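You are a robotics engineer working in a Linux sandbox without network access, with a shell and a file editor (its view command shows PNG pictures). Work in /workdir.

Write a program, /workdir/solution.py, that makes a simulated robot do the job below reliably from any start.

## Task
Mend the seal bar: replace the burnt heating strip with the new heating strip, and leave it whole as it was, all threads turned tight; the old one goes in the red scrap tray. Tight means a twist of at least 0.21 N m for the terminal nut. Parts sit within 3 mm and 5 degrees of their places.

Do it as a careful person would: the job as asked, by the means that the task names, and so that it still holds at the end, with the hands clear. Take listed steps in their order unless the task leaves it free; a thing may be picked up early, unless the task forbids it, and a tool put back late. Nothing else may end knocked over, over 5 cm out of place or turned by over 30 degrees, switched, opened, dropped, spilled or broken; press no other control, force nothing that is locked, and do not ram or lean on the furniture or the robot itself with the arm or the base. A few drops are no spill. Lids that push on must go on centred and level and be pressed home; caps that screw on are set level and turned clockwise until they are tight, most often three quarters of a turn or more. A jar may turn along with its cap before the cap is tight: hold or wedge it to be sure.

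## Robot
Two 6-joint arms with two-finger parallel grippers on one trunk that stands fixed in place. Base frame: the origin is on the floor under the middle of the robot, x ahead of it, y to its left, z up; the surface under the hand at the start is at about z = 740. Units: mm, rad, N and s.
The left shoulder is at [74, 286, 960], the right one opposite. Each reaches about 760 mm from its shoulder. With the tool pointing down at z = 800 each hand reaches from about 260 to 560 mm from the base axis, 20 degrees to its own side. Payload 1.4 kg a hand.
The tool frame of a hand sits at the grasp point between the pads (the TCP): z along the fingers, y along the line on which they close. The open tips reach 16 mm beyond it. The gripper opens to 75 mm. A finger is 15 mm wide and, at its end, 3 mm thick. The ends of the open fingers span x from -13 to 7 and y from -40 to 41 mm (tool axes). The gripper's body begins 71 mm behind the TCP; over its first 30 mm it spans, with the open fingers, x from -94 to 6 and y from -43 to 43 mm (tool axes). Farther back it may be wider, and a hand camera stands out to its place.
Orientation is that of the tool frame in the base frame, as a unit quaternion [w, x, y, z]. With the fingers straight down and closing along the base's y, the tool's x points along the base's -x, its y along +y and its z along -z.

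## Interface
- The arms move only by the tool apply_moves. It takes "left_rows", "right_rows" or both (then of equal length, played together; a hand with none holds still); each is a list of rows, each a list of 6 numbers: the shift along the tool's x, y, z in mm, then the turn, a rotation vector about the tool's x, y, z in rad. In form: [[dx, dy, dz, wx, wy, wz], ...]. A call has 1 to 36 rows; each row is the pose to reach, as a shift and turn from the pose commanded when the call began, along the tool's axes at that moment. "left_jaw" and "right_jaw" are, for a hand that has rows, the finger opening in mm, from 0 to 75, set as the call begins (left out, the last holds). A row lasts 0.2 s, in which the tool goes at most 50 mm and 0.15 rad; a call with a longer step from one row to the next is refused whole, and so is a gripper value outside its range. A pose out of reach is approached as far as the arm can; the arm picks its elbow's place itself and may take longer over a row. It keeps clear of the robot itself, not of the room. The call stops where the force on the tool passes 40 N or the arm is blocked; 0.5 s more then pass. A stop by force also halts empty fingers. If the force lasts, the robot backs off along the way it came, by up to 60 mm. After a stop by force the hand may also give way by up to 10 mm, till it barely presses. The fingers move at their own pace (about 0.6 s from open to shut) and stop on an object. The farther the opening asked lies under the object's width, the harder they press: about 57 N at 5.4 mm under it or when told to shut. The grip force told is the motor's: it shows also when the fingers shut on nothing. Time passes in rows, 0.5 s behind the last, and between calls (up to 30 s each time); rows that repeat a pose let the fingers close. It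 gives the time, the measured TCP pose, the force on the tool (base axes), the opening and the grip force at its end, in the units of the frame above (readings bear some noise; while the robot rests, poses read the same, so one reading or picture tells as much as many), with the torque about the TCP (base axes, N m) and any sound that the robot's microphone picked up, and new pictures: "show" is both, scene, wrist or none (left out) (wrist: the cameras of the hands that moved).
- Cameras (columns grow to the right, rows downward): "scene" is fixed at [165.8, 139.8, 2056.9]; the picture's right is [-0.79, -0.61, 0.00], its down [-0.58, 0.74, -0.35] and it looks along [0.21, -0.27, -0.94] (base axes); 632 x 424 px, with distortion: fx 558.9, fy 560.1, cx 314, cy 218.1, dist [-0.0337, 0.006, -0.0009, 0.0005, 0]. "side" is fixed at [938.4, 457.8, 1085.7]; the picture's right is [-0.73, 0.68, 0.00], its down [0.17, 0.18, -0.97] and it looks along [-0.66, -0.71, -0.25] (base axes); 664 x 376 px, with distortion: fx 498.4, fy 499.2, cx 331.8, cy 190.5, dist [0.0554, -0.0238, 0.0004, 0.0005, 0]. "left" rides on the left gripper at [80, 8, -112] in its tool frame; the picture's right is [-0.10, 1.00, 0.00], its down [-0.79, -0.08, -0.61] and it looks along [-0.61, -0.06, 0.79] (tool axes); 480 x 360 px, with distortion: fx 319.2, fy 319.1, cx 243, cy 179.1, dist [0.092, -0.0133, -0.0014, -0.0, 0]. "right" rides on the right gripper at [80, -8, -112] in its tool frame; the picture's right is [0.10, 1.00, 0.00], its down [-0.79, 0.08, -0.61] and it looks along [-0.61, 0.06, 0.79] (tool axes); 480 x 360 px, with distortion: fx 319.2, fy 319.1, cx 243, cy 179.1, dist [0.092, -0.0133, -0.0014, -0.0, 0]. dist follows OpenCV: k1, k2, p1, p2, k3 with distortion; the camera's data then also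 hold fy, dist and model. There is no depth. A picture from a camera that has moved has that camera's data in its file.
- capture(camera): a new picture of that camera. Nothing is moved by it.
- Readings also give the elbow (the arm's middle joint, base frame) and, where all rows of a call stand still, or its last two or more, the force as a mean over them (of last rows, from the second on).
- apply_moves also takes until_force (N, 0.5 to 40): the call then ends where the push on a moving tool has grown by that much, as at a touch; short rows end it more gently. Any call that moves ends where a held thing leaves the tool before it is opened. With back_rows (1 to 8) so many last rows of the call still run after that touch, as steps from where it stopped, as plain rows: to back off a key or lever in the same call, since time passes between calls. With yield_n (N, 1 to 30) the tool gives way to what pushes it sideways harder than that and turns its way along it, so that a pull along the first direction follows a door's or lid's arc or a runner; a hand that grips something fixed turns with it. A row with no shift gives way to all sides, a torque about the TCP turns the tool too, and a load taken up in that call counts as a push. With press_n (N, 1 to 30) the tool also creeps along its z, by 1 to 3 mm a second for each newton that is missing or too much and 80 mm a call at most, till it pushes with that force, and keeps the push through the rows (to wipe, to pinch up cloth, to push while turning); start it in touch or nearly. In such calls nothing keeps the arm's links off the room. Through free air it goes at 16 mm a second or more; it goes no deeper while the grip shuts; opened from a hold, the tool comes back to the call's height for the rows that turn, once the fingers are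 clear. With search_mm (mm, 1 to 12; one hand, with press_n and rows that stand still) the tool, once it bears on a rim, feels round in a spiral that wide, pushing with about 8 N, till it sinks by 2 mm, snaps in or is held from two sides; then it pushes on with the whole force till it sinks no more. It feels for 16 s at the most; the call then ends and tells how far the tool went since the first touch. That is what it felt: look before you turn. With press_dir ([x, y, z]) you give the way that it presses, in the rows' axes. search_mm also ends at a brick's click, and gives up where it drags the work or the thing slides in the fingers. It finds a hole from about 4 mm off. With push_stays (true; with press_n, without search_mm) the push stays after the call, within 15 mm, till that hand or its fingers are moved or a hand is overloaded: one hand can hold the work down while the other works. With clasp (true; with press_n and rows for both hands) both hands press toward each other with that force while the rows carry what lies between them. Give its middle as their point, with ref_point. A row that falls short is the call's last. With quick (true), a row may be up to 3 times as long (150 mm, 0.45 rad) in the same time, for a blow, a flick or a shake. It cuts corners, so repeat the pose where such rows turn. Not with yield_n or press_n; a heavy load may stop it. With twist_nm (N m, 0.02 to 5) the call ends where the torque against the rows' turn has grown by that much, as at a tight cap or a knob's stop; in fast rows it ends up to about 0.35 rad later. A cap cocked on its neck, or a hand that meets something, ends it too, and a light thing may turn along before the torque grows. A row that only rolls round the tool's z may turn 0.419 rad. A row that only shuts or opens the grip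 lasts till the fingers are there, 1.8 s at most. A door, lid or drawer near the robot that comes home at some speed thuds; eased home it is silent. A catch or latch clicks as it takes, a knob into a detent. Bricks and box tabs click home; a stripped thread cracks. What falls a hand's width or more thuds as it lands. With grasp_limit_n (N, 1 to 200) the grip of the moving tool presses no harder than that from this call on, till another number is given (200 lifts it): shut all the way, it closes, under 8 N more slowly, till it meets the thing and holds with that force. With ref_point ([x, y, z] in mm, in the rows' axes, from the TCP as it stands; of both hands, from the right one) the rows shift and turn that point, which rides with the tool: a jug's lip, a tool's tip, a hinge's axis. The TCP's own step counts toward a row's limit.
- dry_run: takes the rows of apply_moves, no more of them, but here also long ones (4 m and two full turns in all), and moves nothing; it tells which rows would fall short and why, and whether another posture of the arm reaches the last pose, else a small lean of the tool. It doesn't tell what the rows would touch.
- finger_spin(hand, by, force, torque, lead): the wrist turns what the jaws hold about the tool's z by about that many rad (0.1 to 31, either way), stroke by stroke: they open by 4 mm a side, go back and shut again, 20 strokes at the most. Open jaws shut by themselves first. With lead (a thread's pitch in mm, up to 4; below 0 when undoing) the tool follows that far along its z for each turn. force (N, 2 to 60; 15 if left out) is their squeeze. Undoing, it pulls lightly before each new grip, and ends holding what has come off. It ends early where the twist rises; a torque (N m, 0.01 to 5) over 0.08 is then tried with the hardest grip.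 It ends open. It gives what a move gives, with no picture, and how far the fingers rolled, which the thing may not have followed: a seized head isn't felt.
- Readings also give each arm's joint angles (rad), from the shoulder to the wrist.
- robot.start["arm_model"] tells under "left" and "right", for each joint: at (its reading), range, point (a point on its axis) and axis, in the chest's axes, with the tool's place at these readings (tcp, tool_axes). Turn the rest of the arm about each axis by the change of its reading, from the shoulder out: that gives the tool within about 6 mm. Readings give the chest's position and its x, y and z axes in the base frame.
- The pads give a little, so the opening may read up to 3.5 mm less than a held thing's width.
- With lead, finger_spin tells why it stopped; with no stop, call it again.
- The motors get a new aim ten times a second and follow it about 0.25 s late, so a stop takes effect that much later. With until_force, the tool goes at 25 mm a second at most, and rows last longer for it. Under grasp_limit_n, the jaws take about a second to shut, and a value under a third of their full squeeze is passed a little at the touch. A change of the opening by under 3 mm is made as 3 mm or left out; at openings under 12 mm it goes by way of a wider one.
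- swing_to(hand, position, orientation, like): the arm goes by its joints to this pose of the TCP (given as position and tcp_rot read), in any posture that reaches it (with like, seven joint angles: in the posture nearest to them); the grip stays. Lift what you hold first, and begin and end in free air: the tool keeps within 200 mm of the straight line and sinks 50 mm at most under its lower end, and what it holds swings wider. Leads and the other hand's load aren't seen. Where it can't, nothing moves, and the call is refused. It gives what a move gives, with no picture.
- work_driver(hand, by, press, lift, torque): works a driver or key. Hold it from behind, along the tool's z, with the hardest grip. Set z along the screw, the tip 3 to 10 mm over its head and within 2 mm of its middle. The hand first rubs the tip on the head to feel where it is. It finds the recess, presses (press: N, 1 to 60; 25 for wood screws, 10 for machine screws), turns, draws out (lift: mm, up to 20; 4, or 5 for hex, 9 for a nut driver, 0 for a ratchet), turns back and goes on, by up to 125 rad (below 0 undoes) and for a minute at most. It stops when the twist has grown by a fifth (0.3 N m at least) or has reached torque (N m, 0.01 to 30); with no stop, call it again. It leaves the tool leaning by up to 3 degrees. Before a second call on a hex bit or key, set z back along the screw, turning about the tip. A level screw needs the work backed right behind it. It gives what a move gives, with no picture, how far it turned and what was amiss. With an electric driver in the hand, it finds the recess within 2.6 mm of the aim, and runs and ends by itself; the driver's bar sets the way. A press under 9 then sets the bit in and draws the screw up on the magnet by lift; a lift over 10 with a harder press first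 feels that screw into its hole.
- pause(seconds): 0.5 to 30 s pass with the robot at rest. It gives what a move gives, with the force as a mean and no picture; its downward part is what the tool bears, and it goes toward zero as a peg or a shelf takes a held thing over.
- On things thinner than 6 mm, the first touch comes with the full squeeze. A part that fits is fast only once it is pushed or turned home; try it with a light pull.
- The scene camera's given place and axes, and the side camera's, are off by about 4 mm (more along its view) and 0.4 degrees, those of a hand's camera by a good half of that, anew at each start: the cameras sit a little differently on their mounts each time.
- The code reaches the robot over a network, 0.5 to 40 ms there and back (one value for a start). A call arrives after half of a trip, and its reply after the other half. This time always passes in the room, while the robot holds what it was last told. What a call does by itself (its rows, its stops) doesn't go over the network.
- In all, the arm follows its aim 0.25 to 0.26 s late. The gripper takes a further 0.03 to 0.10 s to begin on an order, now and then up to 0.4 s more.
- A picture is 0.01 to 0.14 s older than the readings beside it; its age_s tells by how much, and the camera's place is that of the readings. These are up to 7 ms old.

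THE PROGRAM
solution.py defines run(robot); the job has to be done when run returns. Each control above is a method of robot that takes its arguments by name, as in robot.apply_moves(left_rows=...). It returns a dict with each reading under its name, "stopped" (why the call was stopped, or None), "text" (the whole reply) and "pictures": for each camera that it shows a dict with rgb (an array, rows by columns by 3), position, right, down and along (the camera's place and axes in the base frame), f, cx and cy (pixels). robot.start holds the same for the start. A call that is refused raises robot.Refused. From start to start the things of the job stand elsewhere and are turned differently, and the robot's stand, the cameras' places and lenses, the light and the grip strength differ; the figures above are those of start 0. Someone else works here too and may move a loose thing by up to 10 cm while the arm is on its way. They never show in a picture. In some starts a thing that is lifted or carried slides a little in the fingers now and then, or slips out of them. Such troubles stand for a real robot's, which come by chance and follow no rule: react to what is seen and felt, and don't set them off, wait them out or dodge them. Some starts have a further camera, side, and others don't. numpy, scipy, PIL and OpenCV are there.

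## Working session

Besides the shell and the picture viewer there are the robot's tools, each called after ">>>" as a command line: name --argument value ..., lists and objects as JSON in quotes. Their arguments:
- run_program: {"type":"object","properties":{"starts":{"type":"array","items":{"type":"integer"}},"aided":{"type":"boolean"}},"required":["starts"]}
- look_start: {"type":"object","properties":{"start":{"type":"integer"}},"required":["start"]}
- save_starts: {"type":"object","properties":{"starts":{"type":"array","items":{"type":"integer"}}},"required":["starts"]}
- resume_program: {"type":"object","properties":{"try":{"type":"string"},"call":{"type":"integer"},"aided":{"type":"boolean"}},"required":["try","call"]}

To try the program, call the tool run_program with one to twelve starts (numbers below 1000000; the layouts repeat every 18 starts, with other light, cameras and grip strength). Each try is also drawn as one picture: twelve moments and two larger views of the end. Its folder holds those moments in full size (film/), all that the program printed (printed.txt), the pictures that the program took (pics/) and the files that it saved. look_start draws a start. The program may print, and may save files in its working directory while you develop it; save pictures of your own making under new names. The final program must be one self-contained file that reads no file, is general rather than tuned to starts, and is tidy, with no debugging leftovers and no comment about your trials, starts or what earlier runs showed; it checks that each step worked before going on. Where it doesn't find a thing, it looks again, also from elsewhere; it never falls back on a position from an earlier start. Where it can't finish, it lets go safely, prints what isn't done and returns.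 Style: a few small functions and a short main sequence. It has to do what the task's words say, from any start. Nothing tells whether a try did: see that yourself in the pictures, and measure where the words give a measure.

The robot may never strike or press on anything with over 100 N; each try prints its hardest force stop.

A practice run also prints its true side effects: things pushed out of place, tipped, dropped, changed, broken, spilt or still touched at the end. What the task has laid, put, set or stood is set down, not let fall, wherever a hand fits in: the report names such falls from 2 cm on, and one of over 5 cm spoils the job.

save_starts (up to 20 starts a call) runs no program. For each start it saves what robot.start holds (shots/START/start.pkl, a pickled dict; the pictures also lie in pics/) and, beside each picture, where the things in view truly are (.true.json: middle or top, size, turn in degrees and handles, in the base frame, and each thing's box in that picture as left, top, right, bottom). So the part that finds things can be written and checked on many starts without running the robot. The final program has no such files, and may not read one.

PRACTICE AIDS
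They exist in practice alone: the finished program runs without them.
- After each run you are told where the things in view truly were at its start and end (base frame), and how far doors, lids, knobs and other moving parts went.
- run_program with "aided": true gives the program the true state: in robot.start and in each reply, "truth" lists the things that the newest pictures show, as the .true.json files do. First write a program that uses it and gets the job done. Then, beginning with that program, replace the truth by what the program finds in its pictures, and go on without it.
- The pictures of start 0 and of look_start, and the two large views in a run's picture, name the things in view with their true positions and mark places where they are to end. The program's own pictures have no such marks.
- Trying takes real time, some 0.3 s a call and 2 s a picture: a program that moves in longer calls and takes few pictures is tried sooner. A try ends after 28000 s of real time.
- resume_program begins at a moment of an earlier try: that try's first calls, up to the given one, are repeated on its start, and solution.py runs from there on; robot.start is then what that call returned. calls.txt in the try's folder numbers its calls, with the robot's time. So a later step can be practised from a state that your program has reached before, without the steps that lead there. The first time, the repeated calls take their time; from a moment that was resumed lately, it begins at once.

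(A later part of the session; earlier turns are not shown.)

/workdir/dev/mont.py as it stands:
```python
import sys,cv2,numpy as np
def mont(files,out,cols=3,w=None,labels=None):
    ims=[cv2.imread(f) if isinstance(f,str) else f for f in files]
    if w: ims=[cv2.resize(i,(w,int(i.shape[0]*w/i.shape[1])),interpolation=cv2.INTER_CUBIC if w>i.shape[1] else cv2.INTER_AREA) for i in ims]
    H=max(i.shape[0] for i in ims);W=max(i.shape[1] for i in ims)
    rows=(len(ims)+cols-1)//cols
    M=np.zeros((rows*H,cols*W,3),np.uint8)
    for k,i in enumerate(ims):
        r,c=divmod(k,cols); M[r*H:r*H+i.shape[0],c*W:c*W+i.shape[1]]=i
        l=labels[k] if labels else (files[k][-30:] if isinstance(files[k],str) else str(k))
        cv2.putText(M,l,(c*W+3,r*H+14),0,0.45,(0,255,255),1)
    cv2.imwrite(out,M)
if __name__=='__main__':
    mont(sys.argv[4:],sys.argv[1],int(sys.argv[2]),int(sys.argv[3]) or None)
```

>>> run_program --starts '[18,19,21,23,24,28,30,33]' --aided true

```text
start 18: the program ran to its end; ended at 8 s after 3 calls; force stops 0; side effects: none; picture: runs/014_start18/film.png
truly, at the start (base frame, mm): new heating strip middle [526.0, -239.0, 756.0], turned -132.0 degrees; non-stick cover middle [439.0, -206.0, 775.0], turned -135.0 degrees; end clamp middle [546.0, -99.0, 787.0], turned -135.0 degrees; end clamp middle [333.0, -312.0, 787.0], turned 45.0 degrees; terminal nut middle [551.0, -94.0, 802.0], turned -135.0 degrees; terminal nut middle [327.0, -318.0, 802.0], turned -135.0 degrees; burnt heating strip middle [439.0, -206.0, 778.0], turned -135.0 degrees; scrap top [377.0, -72.0, 744.0], turned -139.0 degrees; red scrap tray middle [377.0, -72.0, 752.0], turned -139.0 degrees; seal bar middle [439.0, -206.0, 775.0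], turned -135.0 degrees; strip rest middle [544.0, -256.0, 747.0], turned -132.0 degrees; figure six type block middle [81.0, -503.0, 761.0], turned -135.0 degrees; leaflet middle [582.0, -495.0, 873.0], turned -142.0 degrees; figure eight type block middle [128.0, -549.0, 761.0], turned -135.0 degrees; figure seven type block middle [175.0, -596.0, 761.0], turned -135.0 degrees; type tray middle [87.0, -544.0, 746.0], turned -135.0 degrees
truly, at the end (base frame, mm): new heating strip middle [526.0, -239.0, 756.0], turned -132.0 degrees; non-stick cover middle [439.0, -206.0, 775.0], turned -135.0 degrees; end clamp middle [546.0, -99.0, 787.0], turned -135.0 degrees; end clamp middle [333.0, -312.0, 787.0], turned 45.0 degrees; terminal nut middle [551.0, -94.0, 802.0], turned -135.0 degrees; terminal nut middle [327.0, -318.0, 802.0], turned -135.0 degrees; burnt heating strip middle [439.0, -206.0, 778.0], turned -135.0 degrees; scrap top [377.0, -72.0, 744.0], turned -139.0 degrees; figure six type block middle [81.0, -503.0, 761.0], turned -135.0 degrees; slash type block middle [46.0, -538.0, 761.0], turned -135.0 degrees; figure eight type block middle [128.0, -549.0, 761.0], turned -135.0 degrees; figure two type block middle [93.0, -585.0, 761.0], turned -135.0 degrees; type tray middle [87.0, -544.0, 746.0], turned -135.0 degrees; figure seven type block middle [175.0, -596.0, 761.0], turned -135.0 degrees; figure four type block middle [139.0, -631.0, 761.0], turned -135.0 degrees; type holder middle [-98.0, -729.0, 761.0], turned -135.0 degrees

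start 19: the program ran to its end; ended at 8 s after 3 calls; force stops 0; side effects: none; picture: runs/014_start19/film.png
truly, at the start (base frame, mm): new heating strip middle [451.0, -179.0, 756.0], turned -130.0 degrees; non-stick cover middle [439.0, -64.0, 775.0], turned -135.0 degrees; end clamp middle [546.0, 42.0, 787.0], turned -135.0 degrees; end clamp middle [333.0, -171.0, 787.0], turned 45.0 degrees; terminal nut middle [551.0, 47.0, 802.0], turned -135.0 degrees; terminal nut middle [327.0, -176.0, 802.0], turned -135.0 degrees; scrap top [342.0, 28.0, 744.0], turned -135.0 degrees; red scrap tray middle [342.0, 28.0, 752.0], turned -135.0 degrees; strip rest middle [470.0, -195.0, 747.0], turned -130.0 degrees; seal bar middle [439.0, -64.0, 775.0], turned -135.0 degrees; leaflet middle [641.0, -307.0, 873.0], turned -131.0 degrees; figure seven type block middle [175.0, -455.0, 761.0], turned -135.0 degrees; type tray middle [87.0, -402.0, 746.0], turned -135.0 degrees; figure four type block middle [139.0, -490.0, 761.0], turned -135.0 degrees
truly, at the end (base frame, mm): new heating strip middle [451.0, -179.0, 756.0], turned -130.0 degrees; non-stick cover middle [439.0, -64.0, 775.0], turned -135.0 degrees; end clamp middle [546.0, 42.0, 787.0], turned -135.0 degrees; end clamp middle [333.0, -171.0, 787.0], turned 45.0 degrees; terminal nut middle [551.0, 47.0, 802.0], turned -135.0 degrees; terminal nut middle [327.0, -176.0, 802.0], turned -135.0 degrees; scrap top [342.0, 28.0, 744.0], turned -135.0 degrees; figure four type block middle [139.0, -490.0, 761.0], turned -135.0 degrees; figure seven type block middle [175.0, -455.0, 761.0], turned -135.0 degrees; type tray middle [87.0, -402.0, 746.0], turned -135.0 degrees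; clamp frame middle [4.0, -690.0, 750.0], turned -135.0 degrees; type holder middle [-98.0, -588.0, 761.0], turned -135.0 degrees; leaflet middle [145.0, -831.0, 873.0], turned -135.0 degrees

start 21: the program ran to its end; ended at 5 s after 3 calls; force stops 0; side effects: packer lid is still touched; picture: runs/014_start21/film.png
truly, at the start (base frame, mm): new heating strip middle [423.0, -275.0, 756.0], turned -139.0 degrees; non-stick cover middle [368.0, -206.0, 775.0], turned -135.0 degrees; end clamp middle [475.0, -99.0, 787.0], turned -135.0 degrees; end clamp middle [262.0, -312.0, 787.0], turned 45.0 degrees; terminal nut middle [480.0, -94.0, 802.0], turned -135.0 degrees; terminal nut middle [257.0, -318.0, 802.0], turned -135.0 degrees; scrap top [294.0, -117.0, 744.0], turned -142.0 degrees; seal bar middle [368.0, -206.0, 775.0], turned -135.0 degrees; strip rest middle [440.0, -294.0, 747.0], turned -139.0 degrees; red scrap tray middle [294.0, -117.0, 752.0], turned -142.0 degrees; leaflet middle [584.0, -421.0, 873.0], turned -137.0 degrees; figure seven type block middle [104.0, -596.0, 761.0], turned -135.0 degrees; type tray middle [16.0, -544.0, 746.0], turned -135.0 degrees; figure four type block middle [68.0, -631.0, 761.0], turned -135.0 degrees
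truly, at the end (base frame, mm): new heating strip middle [423.0, -275.0, 756.0], turned -139.0 degrees; non-stick cover middle [368.0, -206.0, 775.0], turned -135.0 degrees; end clamp middle [475.0, -99.0, 787.0], turned -135.0 degrees; end clamp middle [262.0, -312.0, 787.0], turned 45.0 degrees; terminal nut middle [480.0, -94.0, 802.0], turned -135.0 degrees; terminal nut middle [257.0, -318.0, 802.0], turned -135.0 degrees; scrap top [294.0, -117.0, 744.0], turned -142.0 degrees; figure eight type block middle [57.0, -549.0, 761.0], turned -135.0 degrees; figure seven type block middle [104.0, -596.0, 761.0], turned -135.0 degrees; figure two type block middle [22.0, -585.0, 761.0], turned -135.0 degrees; figure four type block middle [68.0, -631.0, 761.0], turned -135.0 degrees; slash type block middle [-25.0, -538.0, 761.0], turned -135.0 degrees; type tray middle [16.0, -544.0, 746.0], turned -135.0 degrees; type holder middle [-169.0, -729.0, 761.0], turned -135.0 degrees; clamp frame middle [-67.0, -832.0, 750.0], turned -135.0 degrees
STOPPED stopped in row 6 (left hand): the arm was blocked; the commanded pose is now the measured one []

start 23: the program ran to its end; ended at 8 s after 3 calls; force stops 0; side effects: none; picture: runs/014_start23/film.png
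truly, at the start (base frame, mm): new heating strip middle [436.0, 105.0, 756.0], turned -92.0 degrees; non-stick cover middle [356.0, 115.0, 775.0], turned -90.0 degrees; end clamp middle [356.0, 266.0, 787.0], turned -90.0 degrees; end clamp middle [356.0, -35.0, 787.0], turned 90.0 degrees; terminal nut middle [356.0, 273.0, 802.0], turned -90.0 degrees; terminal nut middle [356.0, -43.0, 802.0], turned -90.0 degrees; scrap top [238.0, -4.0, 744.0], turned -79.0 degrees; red scrap tray middle [238.0, -4.0, 752.0], turned -79.0 degrees; seal bar middle [356.0, 115.0, 775.0], turned -90.0 degrees; strip rest middle [461.0, 104.0, 747.0], turned -92.0 degrees; leaflet middle [659.0, 156.0, 873.0], turned -89.0 degrees; figure six type block middle [313.0, -348.0, 761.0], turned -90.0 degrees; figure eight type block middle [379.0, -348.0, 761.0], turned -90.0 degrees; type tray middle [346.0, -373.0, 746.0], turned -90.0 degrees; figure seven type block middle [445.0, -348.0, 761.0], turned -90.0 degrees; slash type block middle [313.0, -398.0, 761.0], turned -90.0 degrees
truly, at the end (base frame, mm): new heating strip middle [436.0, 105.0, 756.0], turned -92.0 degrees; non-stick cover middle [356.0, 115.0, 775.0], turned -90.0 degrees; end clamp middle [356.0, 266.0, 787.0], turned -90.0 degrees; end clamp middle [356.0, -35.0, 787.0], turned 90.0 degrees; terminal nut middle [356.0, 273.0, 802.0], turned -90.0 degrees; terminal nut middle [356.0, -43.0, 802.0], turned -90.0 degrees; scrap top [238.0, -4.0, 744.0], turned -79.0 degrees; frame nut middle [216.0, -485.0, 748.0], turned 90.0 degrees; slash type block middle [313.0, -398.0, 761.0], turned -90.0 degrees; type holder middle [346.0, -635.0, 761.0], turned -90.0 degrees; figure six type block middle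 [313.0, -348.0, 761.0], turned -90.0 degrees; type tray middle [346.0, -373.0, 746.0], turned -90.0 degrees; figure two type block middle [379.0, -398.0, 761.0], turned -90.0 degrees; figure eight type block middle [379.0, -348.0, 761.0], turned -90.0 degrees; figure four type block middle [445.0, -398.0, 761.0], turned -90.0 degrees

start 24: the program ran to its end; ended at 8 s after 3 calls; force stops 0; side effects: none; picture: runs/014_start24/film.png
truly, at the start (base frame, mm): new heating strip middle [537.0, -245.0, 756.0], turned -132.0 degrees; non-stick cover middle [510.0, -135.0, 775.0], turned -135.0 degrees; end clamp middle [616.0, -29.0, 787.0], turned -135.0 degrees; end clamp middle [403.0, -242.0, 787.0], turned 45.0 degrees; terminal nut middle [622.0, -23.0, 802.0], turned -135.0 degrees; terminal nut middle [398.0, -247.0, 802.0], turned -135.0 degrees; scrap top [457.0, 7.0, 744.0], turned -137.0 degrees; seal bar middle [510.0, -135.0, 775.0], turned -135.0 degrees; red scrap tray middle [457.0, 7.0, 752.0], turned -137.0 degrees; dash type block middle [105.0, -385.0, 761.0], turned -135.0 degrees; figure six type block middle [152.0, -432.0, 761.0], turned -135.0 degrees; strip rest middle [556.0, -261.0, 747.0], turned -132.0 degrees; figure eight type block middle [199.0, -479.0, 761.0], turned -135.0 degrees; type tray middle [158.0, -473.0, 746.0], turned -135.0 degrees; slash type block middle [117.0, -467.0, 761.0], turned -135.0 degrees; figure seven type block middle [245.0, -525.0, 761.0], turned -135.0 degrees
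truly, at the end (base frame, mm): new heating strip middle [537.0, -245.0, 756.0], turned -132.0 degrees; non-stick cover middle [510.0, -135.0, 775.0], turned -135.0 degrees; end clamp middle [616.0, -29.0, 787.0], turned -135.0 degrees; end clamp middle [403.0, -242.0, 787.0], turned 45.0 degrees; terminal nut middle [622.0, -23.0, 802.0], turned -135.0 degrees; terminal nut middle [398.0, -247.0, 802.0], turned -135.0 degrees; scrap top [457.0, 7.0, 744.0], turned -137.0 degrees; slash type block middle [117.0, -467.0, 761.0], turned -135.0 degrees; figure two type block middle [163.0, -514.0, 761.0], turned -135.0 degrees; figure six type block middle [152.0, -432.0, 761.0], turned -135.0 degrees; figure eight type block middle [199.0, -479.0, 761.0], turned -135.0 degrees; type tray middle [158.0, -473.0, 746.0], turned -135.0 degrees; figure four type block middle [210.0, -561.0, 761.0], turned -135.0 degrees; dash type block middle [105.0, -385.0, 761.0], turned -135.0 degrees; figure seven type block middle [245.0, -525.0, 761.0], turned -135.0 degrees; type holder middle [-28.0, -658.0, 761.0], turned -135.0 degrees

start 28: the program ran to its end; ended at 7 s after 3 calls; force stops 0; side effects: none; picture: runs/014_start28/film.png
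truly, at the start (base frame, mm): new heating strip middle [484.0, 62.0, 756.0], turned -90.0 degrees; non-stick cover middle [406.0, -35.0, 775.0], turned -90.0 degrees; end clamp middle [406.0, 116.0, 787.0], turned -90.0 degrees; end clamp middle [406.0, -185.0, 787.0], turned 90.0 degrees; terminal nut middle [406.0, 123.0, 802.0], turned -90.0 degrees; terminal nut middle [406.0, -193.0, 802.0], turned -90.0 degrees; scrap top [296.0, -75.0, 744.0], turned -90.0 degrees; red scrap tray middle [296.0, -75.0, 752.0], turned -90.0 degrees; seal bar middle [406.0, -35.0, 775.0], turned -90.0 degrees; strip rest middle [509.0, 61.0, 747.0], turned -90.0 degrees; leaflet middle [721.0, -131.0, 873.0], turned -95.0 degrees; dash type block middle [297.0, -498.0, 761.0], turned -90.0 degrees; figure six type block middle [363.0, -498.0, 761.0], turned -90.0 degrees
truly, at the end (base frame, mm): new heating strip middle [484.0, 62.0, 756.0], turned -90.0 degrees; non-stick cover middle [406.0, -35.0, 775.0], turned -90.0 degrees; end clamp middle [406.0, 116.0, 787.0], turned -90.0 degrees; end clamp middle [406.0, -185.0, 787.0], turned 90.0 degrees; terminal nut middle [406.0, 123.0, 802.0], turned -90.0 degrees; terminal nut middle [406.0, -193.0, 802.0], turned -90.0 degrees; scrap top [296.0, -75.0, 744.0], turned -90.0 degrees; dash type block middle [297.0, -498.0, 761.0], turned -90.0 degrees; slash type block middle [297.0, -548.0, 761.0], turned -90.0 degrees; frame nut middle [266.0, -635.0, 748.0], turned 90.0 degrees; figure six type block middle [363.0, -498.0, 761.0], turned -90.0 degrees; slash type block middle [363.0, -548.0, 761.0], turned -90.0 degrees; type tray middle [396.0, -523.0, 746.0], turned -90.0 degrees; figure eight type block middle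 [429.0, -498.0, 761.0], turned -90.0 degrees; figure two type block middle [429.0, -548.0, 761.0], turned -90.0 degrees; vacuum packer lid middle [-75.0, 775.0, 1170.0], turned to 55.0 degrees (shut 0.0, open 55.0)
truly, parts that move: vacuum packer lid turns from 0 (shut) to 55 (open) degrees: 55 at the start, 55 to 55 on the way, 55 at the end
STOPPED stopped in row 16 (left hand): the arm was blocked (forearm on something outside); the commanded pose is now the measured one []

start 30: the program ran to its end; ended at 7 s after 3 calls; force stops 0; side effects: none; picture: runs/014_start30/film.png
truly, at the start (base frame, mm): new heating strip middle [603.0, 47.0, 756.0], turned -78.0 degrees; non-stick cover middle [506.0, -35.0, 775.0], turned -90.0 degrees; end clamp middle [506.0, 115.0, 787.0], turned -90.0 degrees; end clamp middle [506.0, -185.0, 787.0], turned 90.0 degrees; terminal nut middle [506.0, 123.0, 802.0], turned -90.0 degrees; terminal nut middle [506.0, -193.0, 802.0], turned -90.0 degrees; scrap top [370.0, -81.0, 744.0], turned -90.0 degrees; red scrap tray middle [370.0, -81.0, 752.0], turned -90.0 degrees; seal bar middle [506.0, -35.0, 775.0], turned -90.0 degrees; strip rest middle [628.0, 52.0, 747.0], turned -78.0 degrees; dash type block middle [397.0, -498.0, 761.0], turned -90.0 degrees
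truly, at the end (base frame, mm): new heating strip middle [603.0, 47.0, 756.0], turned -78.0 degrees; non-stick cover middle [506.0, -35.0, 775.0], turned -90.0 degrees; end clamp middle [506.0, 115.0, 787.0], turned -90.0 degrees; end clamp middle [506.0, -185.0, 787.0], turned 90.0 degrees; terminal nut middle [506.0, 123.0, 802.0], turned -90.0 degrees; terminal nut middle [506.0, -193.0, 802.0], turned -90.0 degrees; scrap top [370.0, -81.0, 744.0], turned -90.0 degrees; dash type block middle [397.0, -498.0, 761.0], turned -90.0 degrees; frame nut middle [366.0, -635.0, 748.0], turned 90.0 degrees; slash type block middle [397.0, -548.0, 761.0], turned -90.0 degrees; figure six type block middle [463.0, -498.0, 761.0], turned -90.0 degrees; slash type block middle [463.0, -548.0, 761.0], turned -90.0 degrees; vacuum packer lid middle [25.0, 775.0, 1170.0], turned to 55.0 degrees (shut 0.0, open 55.0)
truly, parts that move: vacuum packer lid turns from 0 (shut) to 55 (open) degrees: 55 at the start, 55 to 55 on the way, 55 at the end
STOPPED stopped in row 14 (left hand): the arm was blocked (forearm on something outside); the commanded pose is now the measured one []

start 33: the program ran to its end; ended at 8 s after 3 calls; force stops 0; side effects: none; picture: runs/014_start33/film.png
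truly, at the start (base frame, mm): new heating strip middle [596.0, -240.0, 756.0], turned -127.0 degrees; non-stick cover middle [474.0, -171.0, 775.0], turned -135.0 degrees; end clamp middle [581.0, -64.0, 787.0], turned -135.0 degrees; end clamp middle [368.0, -277.0, 787.0], turned 45.0 degrees; terminal nut middle [586.0, -59.0, 802.0], turned -135.0 degrees; terminal nut middle [363.0, -282.0, 802.0], turned -135.0 degrees; scrap top [456.0, -1.0, 744.0], turned -130.0 degrees; seal bar middle [474.0, -171.0, 775.0], turned -135.0 degrees; red scrap tray middle [456.0, -1.0, 752.0], turned -130.0 degrees; strip rest middle [616.0, -255.0, 747.0], turned -127.0 degrees; figure six type block middle [117.0, -467.0, 761.0], turned -135.0 degrees; dash type block middle [70.0, -421.0, 761.0], turned -135.0 degrees; figure eight type block middle [163.0, -514.0, 761.0], turned -135.0 degrees; figure seven type block middle [210.0, -561.0, 761.0], turned -135.0 degrees; type tray middle [122.0, -508.0, 746.0], turned -135.0 degrees; slash type block middle [81.0, -503.0, 761.0], turned -135.0 degrees
truly, at the end (base frame, mm): new heating strip middle [596.0, -240.0, 756.0], turned -127.0 degrees; non-stick cover middle [474.0, -171.0, 775.0], turned -135.0 degrees; end clamp middle [581.0, -64.0, 787.0], turned -135.0 degrees; end clamp middle [368.0, -277.0, 787.0], turned 45.0 degrees; terminal nut middle [586.0, -59.0, 802.0], turned -135.0 degrees; terminal nut middle [363.0, -282.0, 802.0], turned -135.0 degrees; scrap top [456.0, -1.0, 744.0], turned -130.0 degrees; slash type block middle [81.0, -503.0, 761.0], turned -135.0 degrees; figure two type block middle [128.0, -549.0, 761.0], turned -135.0 degrees; figure six type block middle [117.0, -467.0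, 761.0], turned -135.0 degrees; figure eight type block middle [163.0, -514.0, 761.0], turned -135.0 degrees; type tray middle [122.0, -508.0, 746.0], turned -135.0 degrees; dash type block middle [70.0, -421.0, 761.0], turned -135.0 degrees; figure four type block middle [175.0, -596.0, 761.0], turned -135.0 degrees; figure seven type block middle [210.0, -561.0, 761.0], turned -135.0 degrees; type holder middle [-63.0, -694.0, 761.0], turned -135.0 degrees
```

```bash
cd /workdir && ls runs/014_start21/film runs/014_start21/pics; python dev/mont.py view/m1.png 3 632 $(for s in 18 19 21 23 24 28 30 33; do ls runs/014_start$s/pics/*scene.png | tail -1; done) $(ls runs/014_start21/film/* | tail -1)
```

```text
runs/014_start21/film:
00_0s.png
01_0s.png
02_5s.png
03_5s.png
04_5s.png
05_5s.png
06_5s.png
07_5s.png
08_5s.png
09_5s.png
10_5s.png
11_5s.png

runs/014_start21/pics:
000_left.json
000_left.png
000_right.json
000_right.png
000_scene.json
000_scene.png
000_side.json
000_side.png
004_scene.json
004_scene.png
```

View /workdir/view/m1.png

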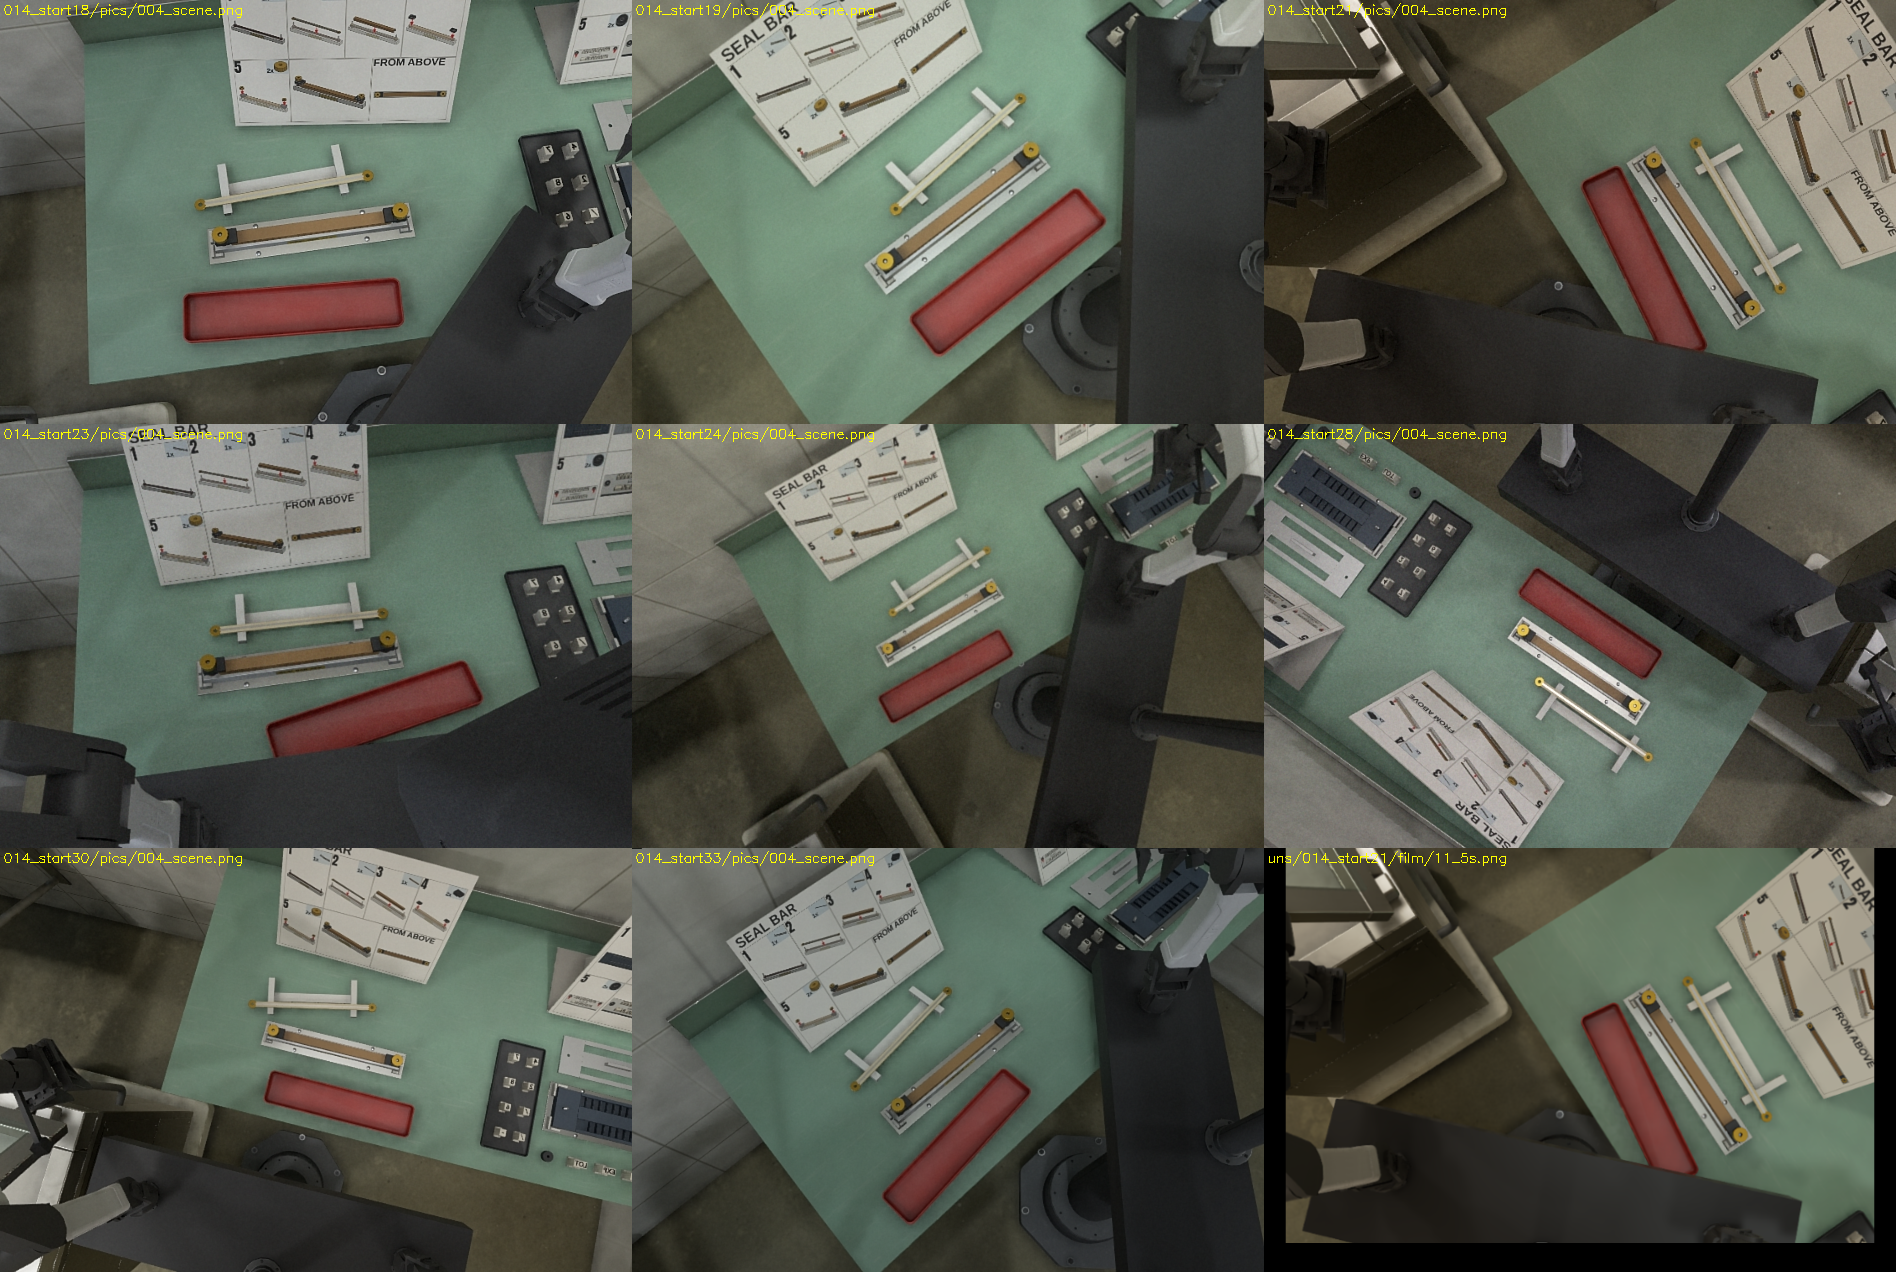

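```bash
cd /workdir && python - <<'E'
import json,glob,pickle,numpy as np
for s in range(18):
    seen={}
    for f in glob.glob(f'shots/{s}/pics/*.true.json'):
        d=json.load(open(f))
        for t in (d if isinstance(d,list) else d.get('things',d.get('truth'))):
            if not any(k in t['name'] for k in ('type','strip','clamp','nut','cover','scrap','seal bar')):
                seen[t['name']+str(t.get('centre'))]=t
    print(s,[(t['name'],t.get('centre'),t.get('size'),t.get('yaw')) for t in seen.values() if 'leaflet' not in t['name']])
L=pickle.load(open('runs/014_start21/log.pkl','rb'))
r=L[1]['r'];print(r['text'][:900])
for n in (28,30): 
    r=pickle.load(open(f'runs/014_start{n}/log.pkl','rb'));print(r[1]['r']['left_position'],r[1]['r']['left_elbow'],r[1]['r']['left_joint angles'],[t for t in r[-1]['r']['truth'] if 'lid' in t['name']])
E
python dev/mont.py view/m1.png 3 632 $(ls shots/{3,9,16,10,12,0,2,5,6}/pics/*side.png 2>/dev/null) runs/014_start21/pics/000_side.png  runs/014_start21/pics/000_left.png
```

```text
0 []
1 []
2 []
3 []
4 []
5 []
6 []
7 []
8 []
9 []
10 []
11 []
12 []
13 []
14 []
15 []
16 []
17 []
t: 1.6
left_position: [268.6, 419.5, 975.6]
left_tcp_rot: [-0.02, -0.144, 0.989, 0.001]
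left_ft_force: [0.4, -0.6, -0.6]
left_moment: [0.01, 0.05, 0.02]
left_opening: 45.1
left_grasp_force: 0.0
left_joint angles: [-0.476, 0.077, 0.0, 1.772, 1.332, 1.585, -0.187]
left_elbow: [96.2, 318.0, 1223.1]
right_position: [305.9, -320.7, 966.9]
right_tcp_rot: [-0.006, -0.006, 1.0, 0.005]
right_ft_force: [0.2, -0.4, 0.0]
right_moment: [-0.01, 0.01, 0.02]
right_opening: 74.9
right_grasp_force: 0.1
right_joint angles: [-0.075, 0.084, 0.0, 1.794, 1.278, 1.562, -0.087]
right_elbow: [102.0, -302.9, 1222.9]
left joints allow a turn about the tool's z of: [1.92, -2.269]
the left forearm leant on something, up to 17 N
chest position: [0.2, 0.1, 960.1]
chest axes: [[1.0, 0.0001, 0.0], [-0.0001, 1.0, 0.0], [0.0, 0.0, 1.0]]
stops so far: 1
stopped in row 6 (left hand): the arm was blocked; the commanded pose i
[198.4, 484.5, 997.8] [71.0, 317.0, 1224.0] [-0.97, 0.0, 0.0, 1.754, 1.377, 1.531, 0.084] [{'name': 'vacuum packer lid', 'centre': [-75.0, 775.0, 1170.0], 'handles': [[-254.0, 775.0, 1411.0]], 'moves': 'turns', 'axis': [0.0, 1.0, 0.0], 'pivot': [93.0, 775.0, 918.0], 'now': 55.0, 'shut_open': [0.0, 55.0]}]
[265.3, 440.3, 991.5] [82.0, 321.0, 1224.0] [-0.754, 0.04, 0.0, 1.752, 1.321, 1.354, 0.07] [{'name': 'vacuum packer lid', 'centre': [25.0, 775.0, 1170.0], 'handles': [[-154.0, 775.0, 1411.0]], 'moves': 'turns', 'axis': [0.0, 1.0, 0.0], 'pivot': [193.0, 775.0, 918.0], 'now': 55.0, 'shut_open': [0.0, 55.0]}]
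```

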